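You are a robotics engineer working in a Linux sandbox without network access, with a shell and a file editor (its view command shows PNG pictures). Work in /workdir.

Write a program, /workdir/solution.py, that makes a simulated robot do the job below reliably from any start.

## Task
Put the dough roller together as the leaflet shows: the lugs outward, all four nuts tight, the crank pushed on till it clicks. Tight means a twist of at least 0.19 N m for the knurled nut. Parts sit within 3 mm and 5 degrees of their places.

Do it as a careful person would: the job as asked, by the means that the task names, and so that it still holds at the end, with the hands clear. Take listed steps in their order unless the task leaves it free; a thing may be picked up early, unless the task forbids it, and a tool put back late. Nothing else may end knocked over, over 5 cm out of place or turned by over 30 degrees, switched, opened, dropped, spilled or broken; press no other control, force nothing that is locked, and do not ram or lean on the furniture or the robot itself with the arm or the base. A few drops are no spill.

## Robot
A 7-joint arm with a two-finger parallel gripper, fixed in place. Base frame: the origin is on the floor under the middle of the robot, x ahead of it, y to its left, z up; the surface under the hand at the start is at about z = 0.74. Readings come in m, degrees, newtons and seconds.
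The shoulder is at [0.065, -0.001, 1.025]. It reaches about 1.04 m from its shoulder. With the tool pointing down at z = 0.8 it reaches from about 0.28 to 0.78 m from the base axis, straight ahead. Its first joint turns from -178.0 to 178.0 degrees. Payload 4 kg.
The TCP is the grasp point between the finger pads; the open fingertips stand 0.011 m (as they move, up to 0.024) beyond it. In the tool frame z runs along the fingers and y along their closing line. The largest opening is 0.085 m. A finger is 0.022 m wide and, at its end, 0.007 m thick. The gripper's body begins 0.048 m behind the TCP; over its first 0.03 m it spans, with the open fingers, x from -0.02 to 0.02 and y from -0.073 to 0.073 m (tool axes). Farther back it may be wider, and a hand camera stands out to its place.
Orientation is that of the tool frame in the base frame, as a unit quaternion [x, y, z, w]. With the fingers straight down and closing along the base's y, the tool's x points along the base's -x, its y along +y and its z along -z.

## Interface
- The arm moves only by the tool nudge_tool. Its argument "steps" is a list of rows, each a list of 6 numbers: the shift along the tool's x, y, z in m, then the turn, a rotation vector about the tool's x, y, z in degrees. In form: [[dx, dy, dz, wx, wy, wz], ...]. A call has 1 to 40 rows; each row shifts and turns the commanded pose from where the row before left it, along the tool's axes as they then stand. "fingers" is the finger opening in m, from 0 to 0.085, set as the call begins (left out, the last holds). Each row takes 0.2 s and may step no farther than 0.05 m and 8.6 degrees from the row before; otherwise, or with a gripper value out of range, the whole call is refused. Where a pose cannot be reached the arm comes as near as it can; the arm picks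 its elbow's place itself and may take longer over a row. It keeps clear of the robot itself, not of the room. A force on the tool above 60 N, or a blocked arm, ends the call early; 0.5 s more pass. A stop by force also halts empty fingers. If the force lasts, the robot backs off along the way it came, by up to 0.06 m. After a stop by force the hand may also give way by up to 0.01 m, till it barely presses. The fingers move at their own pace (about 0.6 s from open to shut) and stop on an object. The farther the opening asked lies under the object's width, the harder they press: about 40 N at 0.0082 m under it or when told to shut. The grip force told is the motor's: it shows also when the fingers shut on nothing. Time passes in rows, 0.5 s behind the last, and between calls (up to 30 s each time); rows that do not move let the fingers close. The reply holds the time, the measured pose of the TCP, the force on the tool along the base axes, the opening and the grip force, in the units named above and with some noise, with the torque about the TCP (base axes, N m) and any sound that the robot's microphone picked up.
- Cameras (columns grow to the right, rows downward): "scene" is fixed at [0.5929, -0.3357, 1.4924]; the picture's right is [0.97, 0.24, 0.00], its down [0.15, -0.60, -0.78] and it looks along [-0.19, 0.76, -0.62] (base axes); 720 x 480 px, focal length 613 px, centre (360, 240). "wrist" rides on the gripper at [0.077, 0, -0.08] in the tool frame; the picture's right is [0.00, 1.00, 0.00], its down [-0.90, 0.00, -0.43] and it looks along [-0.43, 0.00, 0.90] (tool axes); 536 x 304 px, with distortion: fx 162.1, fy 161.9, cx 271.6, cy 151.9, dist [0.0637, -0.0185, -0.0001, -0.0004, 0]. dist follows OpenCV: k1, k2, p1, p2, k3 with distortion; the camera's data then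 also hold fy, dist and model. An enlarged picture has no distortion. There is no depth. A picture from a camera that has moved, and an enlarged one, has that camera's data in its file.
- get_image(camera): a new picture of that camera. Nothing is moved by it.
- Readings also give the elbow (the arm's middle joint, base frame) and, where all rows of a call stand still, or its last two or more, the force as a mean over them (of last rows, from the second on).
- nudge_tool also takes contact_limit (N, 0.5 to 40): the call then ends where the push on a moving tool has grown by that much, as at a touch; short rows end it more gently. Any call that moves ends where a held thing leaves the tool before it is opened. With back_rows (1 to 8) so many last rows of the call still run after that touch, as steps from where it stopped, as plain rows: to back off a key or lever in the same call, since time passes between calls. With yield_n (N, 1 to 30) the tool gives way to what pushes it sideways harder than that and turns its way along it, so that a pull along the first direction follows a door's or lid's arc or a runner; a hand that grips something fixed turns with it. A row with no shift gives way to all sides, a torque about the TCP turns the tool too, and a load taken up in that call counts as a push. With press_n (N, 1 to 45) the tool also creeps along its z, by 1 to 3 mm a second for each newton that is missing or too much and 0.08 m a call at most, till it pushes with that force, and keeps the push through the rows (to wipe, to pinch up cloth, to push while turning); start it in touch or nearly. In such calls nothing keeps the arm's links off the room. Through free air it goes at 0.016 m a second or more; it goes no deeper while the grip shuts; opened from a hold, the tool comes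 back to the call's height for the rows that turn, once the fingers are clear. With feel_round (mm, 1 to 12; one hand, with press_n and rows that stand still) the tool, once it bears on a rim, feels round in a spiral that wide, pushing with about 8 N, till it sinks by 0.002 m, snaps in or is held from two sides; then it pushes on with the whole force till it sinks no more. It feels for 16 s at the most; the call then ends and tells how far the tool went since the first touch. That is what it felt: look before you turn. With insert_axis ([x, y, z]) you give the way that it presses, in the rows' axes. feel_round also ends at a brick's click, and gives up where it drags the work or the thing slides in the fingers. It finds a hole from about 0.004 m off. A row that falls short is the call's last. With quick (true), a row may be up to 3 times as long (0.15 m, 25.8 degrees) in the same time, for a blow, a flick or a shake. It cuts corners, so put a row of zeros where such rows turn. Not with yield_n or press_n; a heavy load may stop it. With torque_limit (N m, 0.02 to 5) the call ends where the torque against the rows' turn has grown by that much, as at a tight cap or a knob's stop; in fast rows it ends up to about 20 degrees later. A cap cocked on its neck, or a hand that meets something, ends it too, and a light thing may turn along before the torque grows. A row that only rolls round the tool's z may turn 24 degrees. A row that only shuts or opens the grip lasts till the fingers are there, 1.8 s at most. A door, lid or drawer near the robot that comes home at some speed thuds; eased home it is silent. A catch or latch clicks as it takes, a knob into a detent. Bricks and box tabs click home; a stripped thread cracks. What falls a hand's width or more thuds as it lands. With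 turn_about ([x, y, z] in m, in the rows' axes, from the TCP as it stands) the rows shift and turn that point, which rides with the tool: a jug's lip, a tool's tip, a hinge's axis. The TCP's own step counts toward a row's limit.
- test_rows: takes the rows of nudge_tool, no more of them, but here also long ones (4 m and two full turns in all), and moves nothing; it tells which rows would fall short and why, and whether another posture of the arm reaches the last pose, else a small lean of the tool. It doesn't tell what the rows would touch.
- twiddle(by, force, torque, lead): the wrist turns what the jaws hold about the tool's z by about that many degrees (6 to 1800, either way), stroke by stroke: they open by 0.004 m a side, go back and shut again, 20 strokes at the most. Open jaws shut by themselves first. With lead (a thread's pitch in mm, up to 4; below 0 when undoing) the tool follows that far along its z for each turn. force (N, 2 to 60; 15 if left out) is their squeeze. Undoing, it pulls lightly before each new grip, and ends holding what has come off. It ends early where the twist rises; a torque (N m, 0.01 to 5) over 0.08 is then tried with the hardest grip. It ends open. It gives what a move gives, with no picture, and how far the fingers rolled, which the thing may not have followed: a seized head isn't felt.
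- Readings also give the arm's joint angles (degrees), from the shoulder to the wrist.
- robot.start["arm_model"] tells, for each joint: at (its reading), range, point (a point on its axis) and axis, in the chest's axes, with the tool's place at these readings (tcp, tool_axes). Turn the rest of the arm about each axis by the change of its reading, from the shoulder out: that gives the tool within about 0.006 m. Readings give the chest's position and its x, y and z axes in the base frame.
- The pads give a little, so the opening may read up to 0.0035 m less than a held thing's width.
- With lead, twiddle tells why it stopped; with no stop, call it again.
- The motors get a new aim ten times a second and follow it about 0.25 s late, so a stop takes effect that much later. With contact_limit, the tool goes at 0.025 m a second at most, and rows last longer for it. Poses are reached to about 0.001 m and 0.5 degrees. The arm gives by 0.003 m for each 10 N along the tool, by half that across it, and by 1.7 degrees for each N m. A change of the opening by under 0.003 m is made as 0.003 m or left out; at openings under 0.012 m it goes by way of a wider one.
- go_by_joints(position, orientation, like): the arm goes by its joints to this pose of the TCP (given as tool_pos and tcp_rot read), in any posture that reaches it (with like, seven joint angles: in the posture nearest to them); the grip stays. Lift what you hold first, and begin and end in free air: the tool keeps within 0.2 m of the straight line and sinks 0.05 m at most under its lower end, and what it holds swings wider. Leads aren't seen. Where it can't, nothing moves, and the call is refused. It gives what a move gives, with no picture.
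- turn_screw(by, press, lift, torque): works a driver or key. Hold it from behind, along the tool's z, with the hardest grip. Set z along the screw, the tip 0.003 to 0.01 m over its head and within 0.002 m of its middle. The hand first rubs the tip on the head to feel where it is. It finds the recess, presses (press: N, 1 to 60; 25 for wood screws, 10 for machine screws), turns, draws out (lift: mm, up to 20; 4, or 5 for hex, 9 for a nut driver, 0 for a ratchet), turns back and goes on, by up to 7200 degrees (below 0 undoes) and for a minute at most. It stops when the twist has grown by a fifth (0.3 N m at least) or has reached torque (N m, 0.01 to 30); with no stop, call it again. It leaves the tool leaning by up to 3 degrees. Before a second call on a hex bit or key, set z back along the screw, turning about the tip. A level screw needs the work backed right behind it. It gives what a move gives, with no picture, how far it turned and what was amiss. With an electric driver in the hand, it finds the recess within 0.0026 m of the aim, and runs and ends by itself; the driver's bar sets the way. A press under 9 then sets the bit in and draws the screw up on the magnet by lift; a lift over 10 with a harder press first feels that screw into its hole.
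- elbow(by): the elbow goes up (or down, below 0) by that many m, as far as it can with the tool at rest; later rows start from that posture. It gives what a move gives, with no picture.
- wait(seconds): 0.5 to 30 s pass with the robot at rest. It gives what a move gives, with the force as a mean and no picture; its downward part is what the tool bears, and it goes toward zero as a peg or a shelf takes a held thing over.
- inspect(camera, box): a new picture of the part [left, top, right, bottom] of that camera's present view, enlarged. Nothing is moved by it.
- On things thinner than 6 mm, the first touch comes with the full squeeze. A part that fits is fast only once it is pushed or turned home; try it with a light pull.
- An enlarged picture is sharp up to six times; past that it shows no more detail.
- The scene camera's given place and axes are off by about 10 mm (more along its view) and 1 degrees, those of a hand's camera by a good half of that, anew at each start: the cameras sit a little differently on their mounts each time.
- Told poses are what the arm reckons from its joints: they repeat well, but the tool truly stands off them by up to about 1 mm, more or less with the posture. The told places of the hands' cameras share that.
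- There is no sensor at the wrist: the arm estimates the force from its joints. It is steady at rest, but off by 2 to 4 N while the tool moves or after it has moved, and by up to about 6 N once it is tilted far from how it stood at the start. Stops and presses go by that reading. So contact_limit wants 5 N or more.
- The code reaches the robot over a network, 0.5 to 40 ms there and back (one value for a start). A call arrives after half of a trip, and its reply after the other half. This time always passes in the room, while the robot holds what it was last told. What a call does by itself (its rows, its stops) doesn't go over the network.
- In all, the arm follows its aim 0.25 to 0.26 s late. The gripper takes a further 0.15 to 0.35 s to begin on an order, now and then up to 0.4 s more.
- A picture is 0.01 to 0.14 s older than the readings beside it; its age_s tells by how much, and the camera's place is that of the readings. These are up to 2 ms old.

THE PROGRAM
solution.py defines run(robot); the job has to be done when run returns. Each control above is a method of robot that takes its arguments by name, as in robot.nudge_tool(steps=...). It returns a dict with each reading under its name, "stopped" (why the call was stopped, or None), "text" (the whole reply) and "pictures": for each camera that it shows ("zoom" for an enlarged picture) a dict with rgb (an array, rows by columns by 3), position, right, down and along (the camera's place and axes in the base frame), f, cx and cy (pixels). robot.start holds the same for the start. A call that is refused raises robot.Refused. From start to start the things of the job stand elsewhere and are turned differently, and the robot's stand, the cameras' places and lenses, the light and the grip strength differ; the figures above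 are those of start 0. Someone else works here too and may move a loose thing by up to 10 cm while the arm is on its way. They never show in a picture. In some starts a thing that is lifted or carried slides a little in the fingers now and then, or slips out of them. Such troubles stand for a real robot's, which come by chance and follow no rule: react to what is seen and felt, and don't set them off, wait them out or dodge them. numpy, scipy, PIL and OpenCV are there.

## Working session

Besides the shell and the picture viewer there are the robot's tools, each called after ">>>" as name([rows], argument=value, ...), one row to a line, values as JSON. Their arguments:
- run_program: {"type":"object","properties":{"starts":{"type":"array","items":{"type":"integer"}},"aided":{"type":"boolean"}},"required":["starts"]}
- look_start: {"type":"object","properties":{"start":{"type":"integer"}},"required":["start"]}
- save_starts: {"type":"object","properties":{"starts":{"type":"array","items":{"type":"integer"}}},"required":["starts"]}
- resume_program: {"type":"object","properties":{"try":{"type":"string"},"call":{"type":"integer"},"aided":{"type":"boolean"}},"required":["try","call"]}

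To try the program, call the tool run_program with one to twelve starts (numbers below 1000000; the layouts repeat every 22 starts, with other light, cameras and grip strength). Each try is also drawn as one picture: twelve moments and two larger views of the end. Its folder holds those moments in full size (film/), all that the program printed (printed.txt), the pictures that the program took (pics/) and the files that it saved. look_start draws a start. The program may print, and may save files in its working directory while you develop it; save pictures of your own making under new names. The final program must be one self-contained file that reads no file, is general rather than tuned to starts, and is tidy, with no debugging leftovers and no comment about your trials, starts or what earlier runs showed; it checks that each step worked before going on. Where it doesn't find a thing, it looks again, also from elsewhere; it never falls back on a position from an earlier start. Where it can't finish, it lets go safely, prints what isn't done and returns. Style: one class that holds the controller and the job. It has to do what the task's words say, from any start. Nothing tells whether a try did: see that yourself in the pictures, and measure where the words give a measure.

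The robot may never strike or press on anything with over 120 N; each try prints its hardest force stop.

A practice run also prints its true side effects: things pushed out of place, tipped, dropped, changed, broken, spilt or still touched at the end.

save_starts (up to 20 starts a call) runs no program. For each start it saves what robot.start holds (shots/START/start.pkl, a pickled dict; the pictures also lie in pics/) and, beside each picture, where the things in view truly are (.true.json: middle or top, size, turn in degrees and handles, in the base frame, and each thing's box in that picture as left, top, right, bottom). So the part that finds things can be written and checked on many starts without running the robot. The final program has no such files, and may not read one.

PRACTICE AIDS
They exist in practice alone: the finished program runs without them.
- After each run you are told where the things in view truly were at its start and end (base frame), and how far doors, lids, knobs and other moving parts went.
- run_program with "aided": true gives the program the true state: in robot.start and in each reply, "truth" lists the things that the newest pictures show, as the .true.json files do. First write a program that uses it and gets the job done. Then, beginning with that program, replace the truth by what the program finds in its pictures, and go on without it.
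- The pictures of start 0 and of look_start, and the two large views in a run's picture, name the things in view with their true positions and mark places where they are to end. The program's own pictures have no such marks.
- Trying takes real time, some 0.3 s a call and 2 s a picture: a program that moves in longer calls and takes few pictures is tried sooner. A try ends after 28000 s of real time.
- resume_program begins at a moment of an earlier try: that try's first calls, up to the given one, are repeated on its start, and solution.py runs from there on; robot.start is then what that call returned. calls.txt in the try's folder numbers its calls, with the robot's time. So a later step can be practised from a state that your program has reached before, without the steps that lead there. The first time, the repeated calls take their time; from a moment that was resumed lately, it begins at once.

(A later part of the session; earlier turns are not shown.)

```bash
cd /workdir && sed -n 1,520p src/f_job.py
```

```text
# ---------------------------------------------------------------- the job

STEPS = ("bush", "driving roller", "spacer", "idle roller", "pressure block", "bridge", "nut", "crank")
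# Patches of colour that may be parts: colour, least and most area, kinds.
PATCHES = (("pale", 2.5e-3, 2.5e-2, tuple(ROLLERS)), ("pale", 2e-4, 4e-3, ("spacer",)),
           ("green", 2.5e-4, 4e-3, ("bridge", "crank")), ("brass", 2e-4, 3e-3, ("bush",)),
           ("red", 2e-4, 3e-3, ("pressure block",)), ("black", 1.3e-4, 1.6e-3, ("nut",)))
# Spots to look at in a search, in the frame's axes.
STATIONS = ((-0.3, -0.03), (0.28, -0.03), (0.12, 0.22), (0.0, -0.17), (-0.14, 0.17), (0.36, 0.2), (-0.42, -0.16),
            (0.36, -0.17))
# Ways in which a part may have slid in the fingers (mm, mm, degrees).
SLIDES = [(across, along, pitch) for across, along in ((0, 0), (0, 6), (-6, 2), (6, 2)) for pitch in (-14, 0, 14)]
CRUISE = 0.33  # the height over the table at which the hand travels
AMPLE = 6 * MM  # room enough round the hand
SURE = 0.45  # the least mark of a fit that counts as a part
PITCH, THREAD = 1 * MM, 6.4 * MM  # a nut's travel for each turn, and in all
TIGHT = 0.19  # N m


def thing(kind, pose, askew=False):
    return Record(kind=kind, shape=shape_of(kind), pose=pose, askew=askew, regrips=0)


def doubt(kinds):
    """How far the middle of a part may lie from that of its patch of colour."""
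    return 0.06 if kinds[0] in ROLLERS or "crank" in kinds else 0.025


def place_for(pose, entry=0.025 * UP, cost=0.0, seat=None, turning=False, steady=True):
    """Where a part may be let go, the way in (backward from there), and the seat in which it then ends."""
    return Record(pose=pose, entry=entry, cost=cost, seat=seat, turning=turning, steady=steady)


class DoughRollerJob:
    """Controller and job. A step that goes wrong raises RuntimeError; the part is then tried anew."""

    def __init__(self, robot):
        self.robot = robot
        self.arm = measure_arm(robot.start)
        self.frame, self.fixed, self.loose, self.held = None, [], [], None
        self.ground = []  # spots where the table is known to be
        self.way = []  # the tool poses by which the hand gets back up into free air
        self.put = None  # the plan for the seat last aimed at
        self.mishap = None  # where a part was lost
        self.bad_grips, self.unfound, self.clicked = [], set(), False
        self.read(robot.start)
        self.lens = robot.start["pictures"]["wrist"]
        self.camera = inverse(self.tool) @ make_view(self.lens).told
        self.mount = np.eye(4)
        self.table, self.table_colour = 0.74, None

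    # ------------------------------------------------------------ moving

    def read(self, reply):
        """Takes in the readings of a call; tells why the call stopped early, if it did."""
        self.reply = reply
        for line in reply["text"].splitlines():
            if line.startswith("heard"):
                self.clicked = "pop" not in line and (self.clicked or "snap" in line or "click" in line)
        self.tool = shift(*reply["tool_pos"])
        self.tool[:3, :3] = Rotation.from_quat(reply["tcp_rot"]).as_matrix()
        self.aim = self.tool
        if self.held and reply["opening"] / MM < self.held.grip.least - 6:
            part, self.held = self.held, None
            self.mishap = np.r_[self.tool[:2, 3], self.table]
            if self.put and gap(self.tool, self.put.loaded[1])[0] > 0.1:
                self.put = None
            self.set_fingers(part.grip.width)
            raise RuntimeError(f"the {part.kind} has left the fingers")
        return reply["stopped"]

    def follow(self, poses, step=0.03, **options):
        """Moves the tool through these poses; tells why it stopped early, if it did.

        Rows count from the commanded pose, which is not told: aim is a running guess at it.
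        """
        path = [self.aim]
        for pose in poses:
            path += between(path[-1], pose, step)
        moves = [inverse(a) @ b for a, b in zip(path, path[1:])]
        rows = [[*map(float, move[:3, 3]), *map(float, np.degrees(rotation_vector(move)))] for move in moves]
        for first in range(0, len(rows), 40):
            stop = self.read(self.robot.nudge_tool(steps=rows[first:first + 40], **options))
            if stop:
                return stop
        distance, angle = gap(path[-1], self.tool)
        if distance < 0.003 and angle < 1.5:
            self.aim = blend(path[-1], self.tool, 0.45)
        return None

    def move(self, poses, step=0.03, **options):
        """Moves through free air, and checks that the tool got there."""
        stop = self.follow(poses, step, **options)
        distance, angle = gap(self.tool, poses[-1])
        if distance > (0.003 if stop else 0.01) or angle > 4:
            raise RuntimeError(f"the hand did not get where it was to go ({stop})")

    def set_fingers(self, opening):
        aim = self.aim
        self.read(self.robot.nudge_tool(steps=[[0.0] * 6], fingers=float(min(opening, 85) * MM)))
        self.aim = aim

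    def leave(self):
        """Goes up the rest of the way that the hand is on."""
        if len(self.way) > 1:
            ahead = 1 + int(np.argmin([min(gap(pose, self.tool)[0] for pose in between(a, b, 0.003))
                                       for a, b in zip(self.way, self.way[1:])]))
            if ahead == 1 and gap(self.tool, self.way[1])[0] > 0.004:
                self.move([self.way[1]], 0.01)
            if len(self.way) > 2:
                self.move(self.way[max(ahead, 2):])
        self.way = []

    def back_out(self):
        """Gets the hand into free air after a mishap: by the way it came, or else straight up."""
        for attempt in range(4):
            try:
                if attempt >= 2:
                    self.way, rise = [], max(0.0, self.table + CRUISE - self.tool[2, 3])
                    self.follow([shift(z=rise) @ self.tool], contact_limit=15)
                return self.leave()
            except (RuntimeError, self.robot.Refused) as trouble:
                print(f"backing out: {trouble}")

    def hop(self, pose, joints, halvings=3):
        """Goes to a pose by the joints; where that is refused, by way of the posture halfway there."""
        try:
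            return self.read(self.robot.go_by_joints(
                position=pose[:3, 3].tolist(), orientation=Rotation.from_matrix(pose[:3, :3]).as_quat().tolist(),
                like=joints.tolist()))
        except self.robot.Refused:
            if not halvings:
                return self.follow([pose])
        middle = (joints + self.reply["joint angles"]) / 2
        while middle[1] > -30 and tool_at(self.arm, middle)[2, 3] < self.table + CRUISE:
            middle[1] -= 2
        return self.hop(tool_at(self.arm, middle), middle, halvings - 1) or self.hop(pose, joints, halvings - 1)

    def fly(self, way):
        """Goes to the top of a way."""
        self.leave()
        top, joints = way[-1], posture(self.arm, way[-1])
        if np.abs(joints - self.reply["joint angles"]).max() > 5:
            stop = self.hop(top, joints)
            if stop or gap(self.tool, top)[0] > 0.03:
                raise RuntimeError(f"the arm did not get across ({stop})")

    def descend(self, way, until=1):
        """Goes down a way, to its last stretch."""
        self.way = way
        if len(way) > until:
            self.move(way[until:][::-1])

    def carry_low(self, way):
        """Brings the held part to a way near over the table, so that it cannot fall far; tells if it found a route."""
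        part = self.held
        bodies = [(hand_shape(round(part.grip.width)), np.eye(4)), (part.shape, inverse(part.grip.pose))]
        route = low_route(self.arm, self.tool, way[2], bodies, self.obstacles(), self.table + LOW + 0.025 * part.askew,
                          partial(peril, self.frame.pose, ConvexHull(np.array(self.ground)).equations))
        if route is None:
            return False
        try:
            for first in range(0, len(route), 10):
                self.move(route[first:first + 10])
                if abs(self.reply["joint angles"][2]) > 8:
                    self.read(self.robot.elbow(by=0.1))
        finally:
            up = self.plan_way(self.tool, [[]], part.grip.width)
            self.way = up.poses if up else route + way[3:]
        return True

    def go_before(self, way):
        """Goes to the beginning of a way's last stretch, from anywhere."""
        distance, angle = gap(self.tool, way[1])
        if distance < 0.02 and angle < 15 or self.held and self.way and self.carry_low(way):
            self.way = way
            self.move([way[1]], 0.004)
        else:
            self.fly(way)
            self.descend(way)

    def settle(self, pose, back):
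        """Comes to a pose again and again from a little way back, till the joints' friction is made up for."""
        for _ in range(5):
            self.move([shift(*back * 0.006) @ pose, pose], 0.002)
            miss = self.tool[:3, 3] - pose[:3, 3]
            if np.linalg.norm(np.cross(miss, back)) < 0.35 * MM and gap(self.tool, pose)[1] < 0.35:
                break

    # ------------------------------------------------------------ planning

    def obstacles(self, but=None):
        return [(item.shape, item.pose) for item in self.fixed + self.loose if item is not but]

    def plan_way(self, tool, choices, opening, but=None, load=None, beside=None):
        """The roomiest way up from a tool pose that begins with one of these choices of legs.

        load rides on the tool and must be clear after the first leg; beside stays where it is.
        """
        hand, obstacles = hand_shape(round(opening)), self.obstacles(but)
        best = None
        for legs in choices:
            poses = way_up(self.arm, tool, legs, self.table + CRUISE)
            if poses is None or lowest(hand, tool) < self.table + MM:
                continue
            if beside and room_along(self.arm, poses[:3], [(hand, np.eye(4))], [beside], MM) < min(
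                    0.4 * MM, clearance(hand, tool, [beside]) - 0.2 * MM):
                continue
            room = room_along(self.arm, poses, [(hand, np.eye(4))], obstacles, AMPLE)
            if room < (0.1 * MM if self.held else MM) or (best and room <= best.room):
                continue
            if load and room_along(self.arm, poses[1:], [load], obstacles, 2 * MM) < MM:
                continue
            best = Record(poses=poses, room=room, cost=1.2 * ((AMPLE - room) / MM) ** 2)
            if room >= AMPLE:
                break
        return best

    def plan_call(self, part, grip, place, slacks, lift=None, retreat=None):
        """The ways of the empty and of the loaded hand to a part that lies, or is to lie, at place.

        slacks are by how much the empty fingers may be wider than the part (mm), the preferred first;
        lift and retreat prescribe the first legs of the loaded and of the empty hand.
        """
        tool = place @ grip.pose
        back = -tool[:3, 2]
        taken = part is self.held
        if not taken and clearance(hand_shape(round(grip.width + 4)), tool, [(part.shape, place)], 2 * MM) < 1.5 * MM:
            return None
        lifts = [lift] if lift else [[0.04 * UP], [0.012 * UP, 0.12 * back], [0.09 * UP]]
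        retreats = [retreat] if retreat else [[0.055 * back], [0.055 * UP], [0.055 * back, 0.08 * back]]
        loaded = self.plan_way(tool, lifts, grip.width, part, load=(part.shape, inverse(grip.pose)))
        for slack in slacks if loaded else ():
            empty = self.plan_way(tool, retreats, grip.width + slack, part, beside=(part.shape, place))
            if empty:
                return Record(place=place, grip=grip, tool=tool, loaded=loaded.poses, empty=empty.poses,
                              opening=grip.width + slack, cost=max(loaded.cost, empty.cost) + slacks[0] - slack)
        return None

    def room_for(self, part, grip):
        """How much room the hand has where it takes hold of a lying part."""
        return clearance(hand_shape(round(grip.width + 6)), part.pose @ grip.pose, self.obstacles(part), AMPLE)

    def reluctance(self, tool, low=False):
        """The cost of taking hold with the tool in this pose: more, where a grip like it has failed."""
        gaps = [gap(tool, other) for other in self.bad_grips]
        return strain(self.arm, tool, low=low) + 25 * sum(distance < 0.005 and angle < 12 for distance, angle in gaps)

    def effort(self, place, grip):
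        tool = place.pose @ grip.pose
        rise = rise_for(grip.width, tool, self.table)
        if rise == np.inf:
            return rise
        return strain(self.arm, tool, place.turning, place.seat is None) + place.cost + 2 * rise / MM

    def plan_put(self, part, grip, goal, bound=np.inf):
        """The best way to bring a part in this grip to one of the goal's places."""
        best = None
        costs = [self.effort(place, grip) for place in goal]
        for rank, k in enumerate(np.argsort(costs)):
            if costs[k] >= bound - 1 or rank > (5 if best else 12):
                break
            rise = rise_for(grip.width, goal[k].pose @ grip.pose, self.table)
            call = self.plan_call(part, grip, shift(z=rise) @ goal[k].pose, (6,), [goal[k].entry])
            if call and call.cost + costs[k] < bound:
                best, call.goal = call, goal[k]
                bound = best.cost = call.cost + costs[k]
        return best

    def plan_carry(self, part, goal, bound=np.inf):
        """The best grip for taking a lying part to the goal."""
        best = None
        final = goal[0].seat is not None
        grips = [grip for grip in grips_for(part.kind, part.pose, self.table, part.askew) if grip.fits or not final]
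        near = [grip.cost + 8 * grip.skew * final + self.reluctance(part.pose @ grip.pose, True) for grip in grips]
        far = [min(self.effort(place, grip) for place in goal) if cost < np.inf else np.inf
               for grip, cost in zip(grips, near)]
        patience = 400
        for k in np.argsort(np.add(near, far)):
            if near[k] + far[k] >= bound or patience < 0:
                break
            if not best and self.room_for(part, grips[k]) < MM:
                continue
            patience -= 1
            pick = self.plan_call(part, grips[k], part.pose, (12, 6))
            if pick:
                cost = near[k] + pick.cost
                put = self.plan_put(part, grips[k], goal, bound - cost)
                if put:
                    best = Record(part=part, grip=grips[k], pick=pick, goal=goal, final=final, cost=cost + put.cost)
                    bound, patience = best.cost - 3, max(30, 4 * best.cost)
        return best

    def seat_goal(self, kind, pose, entry):
        """The places in which a part counts as seated; if need be, a block slides the last bit by itself."""
        entry = self.frame.pose[:3, :3] @ np.array(entry) * MM
        seats = [self.frame.pose @ pose @ twin for twin in twins(kind)]
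        return [place_for(shift(z=short) @ seat, entry - short * UP, short and 35 + short / MM, seat, kind == "nut")
                for seat in seats for short in ((0, 0.007, 0.014) if kind in ("bush", "spacer") else (0,))]

    def free_stands(self, part):
        """Roomy places on the table, among those where things have been seen standing, each turned every way."""
        hull = ConvexHull(np.array(self.ground)).equations
        grid = np.array([(x, y, 0) for x in np.arange(-0.5, 0.5, 0.025) for y in np.arange(-0.3, 0.3, 0.025)])
        spots = carry(self.frame.pose, grid)
        spots = spots[(spots[:, :2] @ hull[:, :2].T + hull[:, 2]).max(1) < 0.01 - 0.5 * part.shape.radius]
        room = np.min([np.linalg.norm(spots[:, None, :2] - carry(pose, shape.probes[::3])[None, :, :2], axis=2).min(1)
                       - (0.04 if shape.high[2] > 0.1 else 0) for shape, pose in self.obstacles(part)], axis=0)
        room -= part.shape.radius
        reach = np.linalg.norm(spots[:, :2] - self.arm.shoulder[:2], axis=1)
        way = np.linalg.norm(spots[:, :2] - part.pose[:2, 3], axis=1)
        costs = 60 * abs(reach - 0.5) + 400 * np.maximum(0, 0.05 - room) + 12 * way
        chosen = []
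        for k in np.argsort(costs):
            if room[k] > 0 and all(np.linalg.norm(spots[k] - other) > 0.07 for other, _ in chosen):
                chosen.append((spots[k], costs[k]))
        return [(shift(*spot) @ turn("z", yaw), cost) for spot, cost in chosen[:5] for yaw in range(0, 360, 20)]

    def rest_goal(self, part):
        """Where to set a part down in any of its rests, or else turned as it is; a roller goes into the cradle."""
        if part.kind in ROLLERS:
            others = [(item.shape, item.pose) for item in self.loose if item is not part]
            lanes = [item.pose @ shift(0, side * CRADLE_LANE * MM, CRADLE_AXIS * MM) @ turn("z", yaw)
                     for item in self.fixed if item.kind == "cradle" for side in (-1, 1) for yaw in (0, 180)]
            return [place_for(lane @ twin, cost=300) for lane in lanes
                    if clearance(part.shape, lane, others) > 0 for twin in twins(part.kind)]
        now = self.tool @ inverse(part.grip.pose) if part is self.held else part.pose
        return [place_for(stand @ rest, cost=cost + 300 + 30 * rank, steady=False)
                for stand, cost in self.free_stands(part)
                for rank, rest in enumerate(rests(part.kind) + [grounded(part.shape, now)])]

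    def stages(self, part, stands, rest, onward):
        """The places in one rest from which a part can be taken on by one of these (grip, cost)."""
        places, obstacles = [], self.obstacles(part)
        for stand, cost in stands:
            ranked = sorted((strain(self.arm, stand @ rest @ grip.pose, low=True) + more, k)
                            for k, (grip, more) in enumerate(onward))
            for total, k in ranked[:4]:
                grip = onward[k][0]
                if total < np.inf and clearance(hand_shape(round(grip.width + 12)), stand @ rest @ grip.pose,
                                                obstacles) > AMPLE:
                    places.append(place_for(stand @ rest, cost=cost + total))
                    break
        return places

    def regrip_goals(self, part, seat):
        """Where to set a part down for a new grip: upright, so that it can go on to its seat; or turned halfway."""
        upright, *others = rests(part.kind)
        stands, table = self.free_stands(part), shift(z=self.table)
        options = [grip for grip in grips_for(part.kind, table @ upright, self.table) if grip.fits]
        hopes = [grip.cost + 8 * grip.skew + min(self.effort(place, grip) for place in seat) for grip in options]
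        finals = []
        for k in np.argsort(hopes):
            if hopes[k] >= min([cost + 8 for _, cost in finals], default=np.inf) or len(finals) > 30:
                break
            put = self.plan_put(part, options[k], seat)
            if put:
                finals.append((options[k], options[k].cost + 8 * options[k].skew + put.cost))
        halfway = []
        for rest in others if part.pose[2, 2] < 0.9 else ():
            onward = [(grip, grip.cost + 200) for grip in grips_for(part.kind, table @ rest, self.table)
                      if rise_for(grip.width, table @ upright @ grip.pose, self.table) < np.inf]
            halfway += self.stages(part, stands, rest, onward)
        return [goal for goal in (self.stages(part, stands, upright, finals), halfway) if goal]

    def plan_rescue(self, part):
        """The roomiest grip, however slight, on a part in a tight place, to get it out and set it down in the open."""
        obstacles, goal = self.obstacles(part), self.rest_goal(part)
        grips = [grip for grip in grips_for(part.kind, part.pose, self.table, askew=True, anyhow=True)
                 if self.reluctance(part.pose @ grip.pose) < 25]
        rooms = [self.room_for(part, grip) / MM for grip in grips]
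        order = np.argsort([0.2 * grip.cost - room for grip, room in zip(grips, rooms)])
        grips = [grips[k] for k in order if rooms[k] > 1] if goal else []
        for wriggling, grip in [(False, grip) for grip in grips[:300]] + [(True, grip) for grip in grips[:20]]:
            legs = wriggle(self.arm, part, grip, obstacles) if wriggling else None
            pick = (legs or not wriggling) and self.plan_call(part, grip, part.pose, (6,), legs, legs)
            if pick and self.plan_put(part, grip, goal):
                return Record(part=part, grip=grip, pick=pick, goal=goal, final=False, cost=pick.cost)
        return None

    def choose(self, kind, seat):
        """A near part of a kind and its grip: straight to the seat if that goes well, else to a new grip."""
        parts = sorted((part for part in self.loose if part.kind == kind),
                       key=lambda part: gap(part.pose, seat[0].pose)[0])
        best = None
        for part in parts:
            best = self.plan_carry(part, seat, best.cost - 8 if best else np.inf) or best
        if best is None or best.cost > 40 and not any(part.regrips for part in parts):
            for part in parts:
                for goal in self.regrip_goals(part, seat):
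                    plan = self.plan_carry(part, goal, best.cost - 10 if best else np.inf)
                    if plan:
                        best = plan
                        break
        return best or next(filter(None, (self.plan_rescue(part) for part in parts if not part.regrips)), None)

    # ------------------------------------------------------------ looking

    def picture(self, points=None):
        """A picture of the hand camera; given points, the part that shows them, enlarged."""
        if points is None:
            picture = self.robot.get_image(camera="wrist")["pictures"]["wrist"]
        else:
            seen = carry(inverse(self.tool @ self.camera @ self.mount), points)
            rays = np.clip(seen[:, :2] / np.maximum(seen[:, 2:], 0.02), -1.7, 1.7)
            square = (rays ** 2).sum(1, keepdims=True)
            k1, k2 = self.lens["dist"][:2]
            size = np.array(self.lens["rgb"].shape[1::-1], float)
            pixels = np.clip(rays * (1 + k1 * square + k2 * square ** 2) * self.lens["f"]
                             + (self.lens["cx"], self.lens["cy"]), 0, size)
            half = size / 2 * np.clip((np.ptp(pixels, axis=0) / size).max(), 1 / 5.9, 0.98)
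            middle = np.clip((pixels.min(0) + pixels.max(0)) / 2, half, size - half)
            window = np.r_[middle - half, middle + half].tolist()
            picture = self.robot.inspect(camera="wrist", box=window)["pictures"]["zoom"]
        view = paint(make_view(picture), self.table_colour)
        view.pose, view.tool = view.told @ self.mount, view.told @ inverse(self.camera)
        opening = self.held.grip.width if self.held else self.reply["opening"] / MM
        view.hand = (hand_shape(round(opening), False), view.tool)
        view.blockers = [view.hand] + self.obstacles()
        if points is None:
            self.table_colour = view.table
        return view

    def go_and_face(self, point, distance, slopes=(0, 15, 30, 45, -15, -30), bearing=180, spin=0):
        """Points the camera at a point. Bearing (where the camera stands) and spin (where the picture's
        top is) count from the direction away from the robot. Tells whether it got there."""
        outward = heading(point - self.arm.shoulder)
        for slope in slopes:
            along = -(turn("z", outward + bearing) @ turn("y", slope))[:3, 2]
            right = unit(np.cross(along, turn("z", outward + spin)[:3, 0]))
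            camera = shift(*point - distance * along)
            camera[:3, :3] = np.column_stack([right, np.cross(along, right), along])
            tool = camera @ inverse(self.camera)
            free = tool[2, 3] > self.table + 0.24 and np.linalg.norm(tool[:2, 3] - self.arm.shoulder[:2]) > 0.26
            way = free and strain(self.arm, tool) < 30 and self.plan_way(tool, [[]], 85)
            if way:
                try:
                    self.fly(way.poses)
                    self.descend(way.poses, 0)
                    return True
                except (RuntimeError, self.robot.Refused) as trouble:
                    print(f"looking: {trouble}")
                    self.back_out()
        return False

    def spot_frame(self, view):
        """The frame's rough pose in a picture, or None."""
        best = (None, 0.3)
        for middle, area in blobs(view, "green", self.table + 0.06, whole=False)[:3]:
            if area > 3e-3:
                poses = [shift(*middle[:2], self.table) @ turn("z", yaw) for yaw in range(0, 360, 5)]
                best = max(best, locate(shape_of("frame"), [view], poses, 0.13, 0.004)[0], key=lambda fit: fit[1])
        return best[0]

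    def find_frame(self):
        """Finds the frame: in the scene picture, else by looking round with the hand camera."""
        for azimuth in (None, 20, 60, -20, 100, -60):
            if azimuth is None:
                view = paint(make_view(self.robot.get_image(camera="scene")["pictures"]["scene"]))
            elif self.go_and_face(carry(turn("z", azimuth), (0.55, 0, self.table)), 0.48):
                view = self.picture()
            rough = self.spot_frame(view)
            if rough is not None and self.calibrate(rough):
                return
        raise LookupError("the frame was not found")

    def find_leaflet(self):
        """Looks behind the frame for the leaflet, which the hand has to keep clear of."""
        best = (None, 0.2)
        for along in (-0.25, 0, 0.25):
            stand = self.frame.pose @ shift(along, 0.21)
            if best[1] < SURE and self.go_and_face(stand[:3, 3], 0.52, (30, 40, 20)):
                poses = [stand @ shift(x) @ turn("z", yaw) for x in np.arange(-0.16, 0.17, 0.04)
                         for yaw in range(-24, 25, 3)]
                fits = locate(shape_of("leaflet"), [self.picture()], poses, 0.07, 0.005, 6)
                best = max(best, fits[0], key=lambda fit: fit[1])
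        if best[0] is not None:
            self.fixed.append(thing("leaflet", best[0]))

    def calibrate(self, rough):
        """Measures the frame, and how the hand camera sits on its mount, from several sides; tells if it could."""
        shape = shape_of("frame")
        self.go_and_face(carry(rough, shape.middle), 0.36)
        pose = self.spot_frame(self.picture())
        if pose is None:
            return False
        views = []
        for distance, slopes, bearing, spin in ((0.36, (0, 15), 180, 0), (0.36, (35, 25, 15), 110, -30),
                                                (0.3, (5, 15, 25), 200, -100), (0.36, (35, 25, 15), 250, 30),
                                                (0.3, (5, 15, 25), 160, 100), (0.28, (10, 0), 0, 0)):
            if self.go_and_face(carry(pose, shape.middle), distance, slopes, bearing, spin):
                views.append(self.picture(carry(pose, shape.middle + (shape.vertices - shape.middle) * 1.15)))
                views[-1].blockers = [views[-1].hand]

        def place(x, view):
            return pose @ twist(x[:6]), view.told @ twist(x[6:])

        spread = [0.01, 0.01, 0.002, 0.001, 0.001, 0.05] + [0.006] * 3 + [0.012] * 3
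        x, share, _ = fit_edges(shape, views, place, spread, np.array([14, 10, 7, 5, 3, 2, 1, 1]) * MM)
        if share < 0.45:
            return False
        self.frame, self.mount = thing("frame", pose @ twist(x[:6])), twist(x[6:])
        self.fixed.append(self.frame)
        self.table = self.frame.pose[2, 3]
        self.ground = list(carry(self.frame.pose, shape.vertices)[:, :2])
        return True

    def support(self, shape, pose):
        """How far a shape hovers over the table or the things on it; below zero, how far it reaches into them."""
        return min(lowest(shape, pose) - self.table, clearance(shape, pose, self.obstacles()))

    def is_roller(self, kind, pose, views):
        """Whether a roller is of this kind: by its shaft, or where that is hidden, as the only one not yet found."""
        seen = {roller_kind(pose, view) for view in views}
        return kind in seen or seen == {None} and set(self.missing()) & set(ROLLERS) == {kind}

    def recognise(self, kinds, spot, views):
        """Enters the part of one of these kinds that the pictures show near a spot; with one picture, if upright."""
```

```bash
cd /workdir && sed -n 520,1000p src/f_job.py
```

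```text
        """Enters the part of one of these kinds that the pictures show near a spot; with one picture, if upright."""
        askew, found = len(views) > 1, []
        for kind in kinds:
            shape = shape_of(kind)
            fits = locate(shape, views, lying_poses(kind, spot, self.table, not askew), doubt(kinds),
                          0.0015 if kind in ROLLERS else 0.0008, 24 if askew else 3, askew)
            for pose, mark in sorted(fits, key=lambda fit: 30 * askew * abs(self.support(shape, fit[0])) - fit[1]):
                if mark < SURE:
                    continue
                pose = right_way_round(kind, pose, views, askew)
                if (max(in_sight(shape, pose, view) for view in views) > 0.5 and self.support(shape, pose) > -0.005
                        and (kind not in ROLLERS or self.is_roller(kind, pose, views))):
                    found.append((sum(evidence(shape, pose, view, mark) for view in views), thing(kind, pose, askew)))
                    break
        if found:
            self.add(max(found, key=lambda entry: entry[0])[1])

    def picture_for(self, kinds, spot):
        return self.picture(around(spot, doubt(kinds) + max(shape_of(kind).radius for kind in kinds)))

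    def look_closely(self, kind, ray):
        """Looks from several sides for a part that lies somewhere along a line of sight, any way up."""
        spot, wide, close = ray[0], [], []
        for slopes, bearing in (((30, 20), 90), ((30, 20), 270), ((0, 15, 30), 180), ((45, 35), 150), ((45, 35), 210)):
            if len(close) < 3 and self.go_and_face(spot, 0.38, slopes, bearing):
                wide.append(self.picture())
                spot = triangulate(ray, COLOUR_OF[kind], wide)
                close.insert(0, self.picture_for([kind], spot))
        if close:
            self.recognise([kind], spot, close)

    def add(self, part):
        """Enters a part in the list of loose ones; under a roller, looks for the cradle."""
        if any(item.kind == part.kind and gap(item.pose, part.pose)[0] < 0.003 for item in self.loose):
            return
        middle = carry(part.pose, part.shape.middle)
        self.loose = [item for item in self.loose
                      if np.linalg.norm(carry(item.pose, item.shape.middle) - middle) > 0.02] + [part]
        self.ground.append(middle[:2])
        if part.kind in ROLLERS and abs(part.pose[2, 3] - self.table - CRADLE_AXIS * MM) < 0.003:
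            view = self.picture(around(middle, 0.17))
            under = shift(*part.pose[:2, 3], self.table) @ turn("z", heading(part.pose[:3, 0]))
            pose, mark = max((fit_lying(shape_of("cradle"), under @ shift(0, side * CRADLE_LANE * MM), [view],
                                        np.array([3, 2, 1]) * MM) for side in (-1, 1)), key=lambda fit: fit[1])
            if mark > 0.3 or not any(item.kind == "cradle" for item in self.fixed):
                self.fixed = [item for item in self.fixed if item.kind != "cradle"] + [thing("cradle", pose)]

    def scan(self):
        """Brings the list of loose parts up to date with a wide picture, which it gives.

        After a mishap, parts may lie any way up and are left to the closer look of a search.
        """
        view = self.picture()
        self.loose = [part for part in self.loose if not is_missing(part.shape, part.pose, view)]
        for colour, least, most, kinds in PATCHES if self.mishap is None else ():
            tried = []
            while True:
                view.blockers = [view.hand] + self.obstacles()
                spots = [spot for spot, area in blobs(view, colour, self.table + 0.015)
                         if least < area < most and self.within_range(spot, view, tried)]
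                if not spots:
                    break
                tried.append(spots[0])
                self.recognise(kinds, spots[0], [self.picture_for(kinds, spots[0])])
        return view

    def within_range(self, spot, view, tried):
        return (np.linalg.norm(spot - self.frame.pose[:3, 3]) < 0.75 and np.linalg.norm(spot - view.pose[:3, 3]) < 0.62
                and all(np.linalg.norm(spot - other) > 0.025 for other in tried))

    def missing(self):
        """The kinds of which not all parts have been found."""
        known = [item.kind for item in self.fixed + self.loose]
        return [kind for kind in STEPS if known.count(kind) < len(seats_for(kind))]

    def search(self):
        """Looks over the table from one station after another, till no part is missing."""
        self.leave()
        self.set_fingers(85)
        stations = list(carry(self.frame.pose, [(x, y, 0) for x, y in STATIONS]))
        for spin in (0, 80, -80):
            tried = {kind: [] for kind in STEPS}
            for station in stations if self.mishap is None else [self.mishap] + stations:
                if self.missing() and self.go_and_face(station, 0.42, spin=spin):
                    view = self.scan()
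                    for kind in self.missing() if self.mishap is not None else ():
                        self.follow_up(kind, view, tried[kind])
            if self.mishap is None:
                self.mishap = stations[0]
        self.unfound = set(self.missing())
        if not self.unfound:
            self.mishap = None

    def follow_up(self, kind, view, tried):
        """Looks closely at the patches in a wide picture that might be a missing part, the likeliest first."""
        colour, least, most, _ = next(patch for patch in PATCHES if kind in patch[3])
        view.blockers = [view.hand] + self.obstacles()
        middle, eye = self.frame.pose[:3, 3], view.pose[:3, 3]
        spots = [spot for bare, reach in ((0.1, np.inf), (0, 0.3))
                 for spot, area in blobs(view, colour, self.table + 0.01, bare=bare)
                 if 0.5 * least < area < 3 * most and np.linalg.norm(spot - middle) < reach]
        for spot in sorted(spots, key=lambda spot: np.linalg.norm(spot - self.mishap)):
            if kind in self.missing() and self.within_range(spot, view, tried):
                tried.append(spot)
                self.look_closely(kind, np.linspace(spot, spot + (eye - spot) * 0.2 / (eye - spot)[2], 50))

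    def sight_lying(self, part):
        """Measures a lying part from close by; tells whether it is still there."""
        middle = carry(part.pose, part.shape.middle)
        view = self.picture(carry(part.pose, part.shape.vertices) * 1.4 - 0.4 * middle)
        view.blockers = [view.hand] + self.obstacles(part)
        pose, mark = fit_lying(part.shape, part.pose, [view], np.array([4, 3, 2, 1, 0.6]) * MM)
        poses = [shift(*middle) @ turn("z", yaw) @ shift(*-middle) @ part.pose for yaw in range(-12, 13, 4)]
        other, other_mark = locate(part.shape, [view], poses, 0.02, 0.0008, tries=1)[0]
        part.pose = right_way_round(part.kind, other if other_mark > mark + 0.03 else pose, [view])
        return max(mark, other_mark, edge_match(part.shape, part.pose, view)) > 0.35

    def sight_held(self, also=np.zeros((0, 3))):
        """Measures how the held part sits in the fingers, where it may have slid; gives the picture.

        A part that cannot be made out there counts as askew.
        """
        part = self.held
        corners = carry(self.tool @ inverse(part.grip.pose), part.shape.vertices)
        view = self.picture(np.vstack([corners * 1.3 - 0.3 * corners.mean(0), also]))
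        pivot = shift(z=(5 + finger_rise(part.grip.width)) * MM)

        def place(x, view):
            return view.tool @ pivot @ twist(x) @ inverse(pivot) @ inverse(part.grip.pose), view.pose

        near = [0.001, 0.0001, 0.001, 0.0005, 0.02, 0.0005]
        wide = [0.005, 0.0001, 0.005, 0.0005, 0.15, 0.0005]
        x, share, _ = fit_edges(part.shape, [view], place, near, np.array([2, 1.5, 1, 0.5, 0.4]) * MM)
        for across, along, pitch in SLIDES:
            other, other_share, _ = fit_edges(part.shape, [view], place, wide, np.array([4, 2.5, 1.5, 0.8, 0.4]) * MM,
                                              [across * MM, 0, along * MM, 0, np.radians(pitch), 0], most=200)
            if other_share > share + 0.04:
                x, share = other, other_share
        part.askew = share < 0.25
        if not part.askew:
            part.grip.pose = inverse(place(x, view)[0]) @ view.tool
        view.blockers.append((part.shape, view.tool @ inverse(part.grip.pose)))
        return view

    def sight_frame(self, view):
        """The frame's pose as this picture has it."""
        def place(x, view):
            return self.frame.pose @ twist(x), view.pose

        view.blockers = [entry for entry in view.blockers if entry[0] is not self.frame.shape]
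        spread = [0.0007] * 3 + [0.001] * 3
        x, _, _ = fit_edges(self.frame.shape, [view], place, spread, np.array([2, 1, 0.6, 0.4]) * MM)
        return place(x, view)[0]

    def sight_put(self, put):
        """Corrects the tool's pose at the seat by a picture of both the held part and the frame."""
        part = self.held
        mouth = carry(self.tool @ inverse(part.grip.pose), part.shape.middle) - 0.01 * unit(put.goal.entry)
        view = self.sight_held(around(mouth, 0.035))
        put.tool = self.sight_frame(view) @ inverse(self.frame.pose) @ put.place @ part.grip.pose

    def sight_seated(self, kind, put):
        """The part that is in this seat or on its way in, if there is one, and whether it is the wrong way round.

        A nut mirrors the colours round it, so its edges alone will do.
        """
        shape, seat, back = shape_of(kind), put.goal.seat, unit(put.goal.entry)
        poses = [seat @ turn("x", angle) for angle in (range(0, 360, 2) if kind == "crank" else [0])]
        corners = np.vstack([carry(pose, shape.vertices) for pose in poses])
        view = self.picture(np.vstack([corners, around(corners.mean(0) + 0.005 * back, 0.045)]))
        seen = self.sight_frame(view) @ inverse(self.frame.pose)
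        view.blockers = [view.hand] + [(other, seen @ pose) for other, pose in self.obstacles()]
        play, swing = 0.002 if kind in ROLLERS else 0.0003, 0.1 if kind == "crank" else 0.005
        spread = [play, 0.0003, 0.0003, swing, 0.005, 0.005, 0.002]
        best, least = None, 0.37
        for short in np.arange(0, np.linalg.norm(put.goal.entry), 0.004):
            guess = max((seen @ shift(*back * short) @ pose for pose in poses),
                        key=lambda pose: colour_match(shape, pose, view))

            def place(x, view, guess=guess):
                return shift(*back * x[6]) @ guess @ twist(x[:6]), view.pose

            x, share, count = fit_edges(shape, [view], place, spread, np.array([2.5, 1.5, 1, 0.5]) * MM, most=200)
            colour = max(colour_match(shape, place(x, view)[0], view), share * (kind == "nut"))
            mark = np.sqrt(share * colour) * count / (count + 10)
            if mark > least:
                best, least = place(x, view)[0], mark + 0.05
        if best is None:
            return None, False
        return thing(kind, inverse(seen) @ best), gap(best, right_way_round(kind, best, [view]))[1] > 90

    # ------------------------------------------------------------ handling

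    def grasp(self, part, call):
        """Goes the last stretch down to a part and shuts the fingers on it."""
        grip, way = call.grip, call.empty
        tool = part.pose @ grip.pose
        self.way = [tool, tool @ inverse(way[0]) @ way[1]] + way[2:]
        self.bad_grips.append(tool)
        self.move([self.way[1]])
        if self.follow([tool], 0.005, contact_limit=8):
            self.move([tool], 0.002, contact_limit=8)
        self.set_fingers(0)
        if not grip.least - 4 < self.reply["opening"] / MM < grip.width + 2:
            self.set_fingers(call.opening)
            raise RuntimeError(f"the fingers did not close on the {part.kind} as they should")
        self.bad_grips.pop()
        miss = inverse(tool) @ self.tool
        sits = twist(np.r_[miss[:3, 3], rotation_vector(miss)] * (1, 0, 1, 0, 1, 0))
        part.grip, self.held = Record(pose=grip.pose @ sits, width=grip.width, least=grip.least), part

    def pick(self, plan):
        """Lifts a part as planned; tells whether it was still there, and came free."""
        part, call = plan.part, plan.pick
        self.fly(call.empty)
        if self.reply["opening"] < 0.08:
            self.set_fingers(85)
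        known = list(self.loose)
        self.scan()
        if list(map(id, known)) != list(map(id, self.loose)):
            return False
        self.set_fingers(call.opening)
        self.descend(call.empty)
        if self.sight_lying(part):
            distance, angle = gap(part.pose, call.place)
            if distance > 0.005 or angle > 5 and part.kind != "nut":
                return False
            if part.kind == "nut":
                part.pose[:3, :3] = call.place[:3, :3]
            self.grasp(part, call)
        self.loose = [item for item in self.loose if item is not part]
        if self.held:
            self.way = [self.tool, part.pose @ inverse(call.place) @ call.loaded[1]] + call.loaded[2:]
            if not self.follow([self.way[1]], 0.01) or gap(self.tool, self.way[1])[0] < 0.005:
                return True
            self.bad_grips.append(self.way[0])
            self.release(call)
        self.mishap = part.pose[:3, 3]
        return False

    def release(self, put):
        """Opens the fingers a little and draws them off the part."""
        self.held = None
        self.way = [pose @ inverse(put.empty[0]) @ self.tool for pose in put.empty]
        self.set_fingers(put.opening)
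        self.move([self.way[1]], 0.01)

    def set_down(self, goals):
        """Sets the held part down at the first of these goals that its grip allows, or else anyhow.

        A part that may come to lie otherwise than planned counts as lost, and will be searched for there.
        """
        part, self.put = self.held, None
        goals = goals + [self.rest_goal(part)]
        put = next(filter(None, (self.plan_put(part, part.grip, goal) for goal in goals)), None)
        if put is None:
            raise RuntimeError(f"there is no way to set the {part.kind} down")
        self.go_before(put.loaded)
        self.follow([shift(z=-0.004) @ put.tool], 0.003, contact_limit=6)
        part.pose, part.regrips = put.goal.pose, part.regrips + 1
        if put.goal.steady and not part.askew:
            self.loose.append(part)
        else:
            self.mishap = part.pose[:3, 3]
        self.release(put)

    def take(self, kind, seat):
        """Ends with a part of this kind in the hand, in a grip that suits the seat."""
        new_looks = 2
        for _ in range(14):
            if set(self.missing()) - (self.unfound - {kind}):
                self.search()
            plan = self.choose(kind, seat)
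            if plan is None:
                stuck = [part for part in self.loose if part.kind == kind]
                if not stuck or not new_looks:
                    break
                self.loose = [part for part in self.loose if part.kind != kind]
                self.mishap, new_looks = stuck[0].pose[:3, 3], new_looks - 1
            elif self.pick(plan):
                if plan.final:
                    return
                self.sight_held()
                self.set_down([plan.goal])
        raise LookupError(f"no {kind} was found that could be taken")

    def line_up(self, seat):
        """Brings the held part before the mouth of its seat; tells whether its grip allows that."""
        part = self.held
        self.sight_held()
        if part.askew:
            return False
        for _ in range(4):
            put = self.plan_put(part, part.grip, seat)
            if put is None:
                return False
            self.put, seat, entry, planned = put, [put.goal], put.goal.entry, put.tool
            self.go_before(put.loaded)
            self.sight_put(put)
            distance, angle = gap(put.tool, planned)
            if distance < 0.0025 and angle < 2:
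                self.way = put.loaded = [put.tool, shift(*entry) @ put.tool] + put.loaded[2:]
                self.settle(put.loaded[1], unit(entry))
                return True
        raise RuntimeError(f"the {part.kind} does not keep still in the fingers")

    def short_of(self, put):
        return (self.tool[:3, 3] - put.tool[:3, 3]) @ unit(put.goal.entry)

    def way_round(self, put):
        """The way to shift a part that has caught: a block outward, a roller off its gear or off its collar."""
        if self.held.kind in ROLLERS:
            return self.frame.pose[:3, 0] * (1 if self.short_of(put) > 0.018 else -1)
        return put.place[:3, 0] * (self.held.kind in BLOCKS)

    def slide_in(self, put, rest=0.0):
        """Moves the part along its way in till it bears, with no more than rest left; feels round if it catches."""
        back = unit(put.goal.entry)
        line = put.tool
        for attempt in range(5):
            if attempt in (1, 3):
                line = shift(*self.way_round(put) * 0.8 * MM) @ line
                self.follow([shift(*back * (self.short_of(put) + 0.002)) @ line], 0.002)
            elif attempt == 2:
                self.read(self.robot.nudge_tool(steps=[[0.0] * 6] * 3, press_n=8, feel_round=3,
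                                                insert_axis=(-back @ self.tool[:3, :3]).tolist()))
                line = shift(*-back * self.short_of(put)) @ self.tool
            if self.short_of(put) > rest - 0.001:
                self.follow([shift(*back * (rest - 0.003)) @ line], 0.004, contact_limit=6)
            if self.short_of(put) < rest + 0.0015:
                return
        raise RuntimeError(f"the {self.held.kind} did not go in")

    def bed_roller(self, put):
        """Lays the roller into its bearings, midway between them, so that the next blocks pass its ends."""
        self.slide_in(put)
        self.sight_put(put)
        axis = self.frame.pose[:3, 0]
        for _ in range(6):
            if abs((self.tool[:3, 3] - put.tool[:3, 3]) @ axis - 0.2 * MM) < 0.35 * MM:
                break
            bedded = shift(*axis * 0.2 * MM) @ put.tool
            self.move([shift(z=0.004) @ bedded, bedded], 0.002)

    def twiddle(self, put, height, degrees, torque):
        """Turns on the nut that stands so high over its seat; tells whether it resisted as a tight one does."""
        if self.short_of(put) > height + 1.5 * MM:
            self.move([shift(*put.tool[:3, 3] + height * UP - self.tool[:3, 3]) @ self.tool], 0.003)
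        stop = self.read(self.robot.twiddle(by=degrees, force=15, torque=torque, lead=PITCH / MM))
        self.way = [pose @ inverse(put.empty[0]) @ self.tool for pose in put.empty]
        slipped = re.search(r"at about ([\d.]+) N m", stop or "")
        if stop and "torque asked" not in stop and not (slipped and float(slipped[1]) > 1.3 * TIGHT):
            raise RuntimeError(f"the nut could not be turned ({stop})")
        return bool(stop)

    def screw_down(self, put):
        """Sets the nut on its thread and turns it till it twice resists with well over the twist called tight."""
        if self.short_of(put) > THREAD + 0.0015:
            self.slide_in(put, THREAD)
        self.held, stops, height = None, 0, self.short_of(put)
        for _ in range(16):
            if self.twiddle(put, height, 360, 1.6 * TIGHT):
                stops += 1 + self.twiddle(put, height, 90, 2.4 * TIGHT)
            if stops >= 2:
                return
            if self.short_of(put) < -0.004:
                break
            height = max(height - PITCH, -0.5 * MM)
        raise RuntimeError("the nut did not get tight")

    def push(self, way, force):
        """Moves slowly this way till the force has grown by so much; tells whether it did."""
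        return bool(self.follow([shift(*way * (6 + force) * MM) @ self.tool], 1.2 * MM, contact_limit=force))

    def press_on(self, put):
        """Pushes the crank on till it clicks, tries it with a light pull and pushes it home again."""
        back = unit(put.goal.entry)
        self.clicked = False
        self.slide_in(put, 0.004)
        for force in (8, 16, 28, 40):
            self.push(-back, force)
            if self.clicked:
                break
        else:
            self.read(self.robot.nudge_tool(steps=[[0.0] * 6] * 10, press_n=45,
                                            insert_axis=(-back @ self.tool[:3, :3]).tolist()))
            self.follow([put.tool], 0.003)
        fast = self.push(back, 6) and self.short_of(put) < 0.005
        self.push(-back, min(40, force + 4))
        if not self.clicked and not (fast and self.short_of(put) < 0.001):
            raise RuntimeError("the crank did not click home")

    def check_seat(self, kind, driven):
        """Looks whether a part sits in the seat last aimed at; takes hold of one that is only on its way in."""
        put = self.put
        self.set_fingers(put.opening)
        if gap(self.tool, put.empty[1])[0] > 0.02:
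            self.go_before(put.empty)
        part, wrong_way = self.sight_seated(kind, put)
        if part is None and len(put.empty) > 2:
            self.move([put.empty[2]])
            part, wrong_way = self.sight_seated(kind, put)
        if part is None:
            self.put, self.mishap = None, np.r_[put.goal.seat[:2, 3], self.table]
            return False
        back = unit(put.goal.entry)
        short = (part.pose[:3, 3] - put.goal.seat[:3, 3]) @ back
        wrong_way = wrong_way or kind == "nut" and short < -0.003
        if driven and short < 0.002 and not wrong_way:
            part.pose[:3, 3] = put.goal.seat[:3, 3]
            self.fixed.append(part)
            return True
        part.pose = shift(*back * short) @ put.goal.seat
        self.grasp(part, put)
        self.way = put.loaded
        if wrong_way:
            part.grip.pose = shift(z=COLLAR * MM * (kind == "nut")) @ look_alike(kind) @ part.grip.pose
            raise RuntimeError(f"the {kind} is the wrong way round")
        return False

    def fit(self, kind, pose, entry):
        """Puts one part into its seat, and sees that it is there."""
        insert = {"nut": self.screw_down, "crank": self.press_on, "driving roller": self.bed_roller,
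                  "idle roller": self.bed_roller}.get(kind, self.slide_in)
        self.put, driven = None, False
        for attempt in range(12):
            seat = self.seat_goal(kind, pose @ turn("x", 11.25 * attempt * (kind == "idle roller")), entry)
            try:
                at_seat = self.put and not self.held
                if at_seat and self.check_seat(kind, driven or insert == self.slide_in):
                    return
                driven = False
                if not self.held:
                    at_seat = False
                    self.take(kind, seat)
                if at_seat or self.line_up(seat):
                    insert(self.put)
                    driven = True
                    self.release(self.put)
                else:
                    self.set_down(self.regrip_goals(self.held, seat))
            except (RuntimeError, self.robot.Refused) as trouble:
                print(f"{kind}: {trouble}")
                self.back_out()
        raise LookupError(f"no way was found to fit the {kind}")

    def let_go(self):
        """Puts down what the hand holds: at a free spot, else on whatever lies under it."""
        try:
            self.set_down([])
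        except (RuntimeError, self.robot.Refused) as trouble:
            print(f"letting go: {trouble}")
            self.back_out()
        if self.held:
            self.held, self.way = None, [shift(z=self.table - self.tool[2, 3]) @ self.tool, self.tool]
            self.follow(self.way[:1], contact_limit=6)
            self.set_fingers(self.reply["opening"] / MM + 12)

    def run(self):
        try:
            self.find_frame()
            self.find_leaflet()
            for kind in STEPS:
                for pose, entry in seats_for(kind):
                    self.fit(kind, pose, entry)
            print("The dough roller is put together.")
        except Exception as trouble:
            fitted = [item.kind for item in self.fixed]
            left = {kind: len(seats_for(kind)) - fitted.count(kind) for kind in STEPS}
            print(f"Not finished: {trouble}. Still to fit:",
                  ", ".join(f"{count} x {kind}" for kind, count in left.items() if count))
            if self.held:
                self.let_go()
        self.back_out()


def run(robot):
    DoughRollerJob(robot).run()
```

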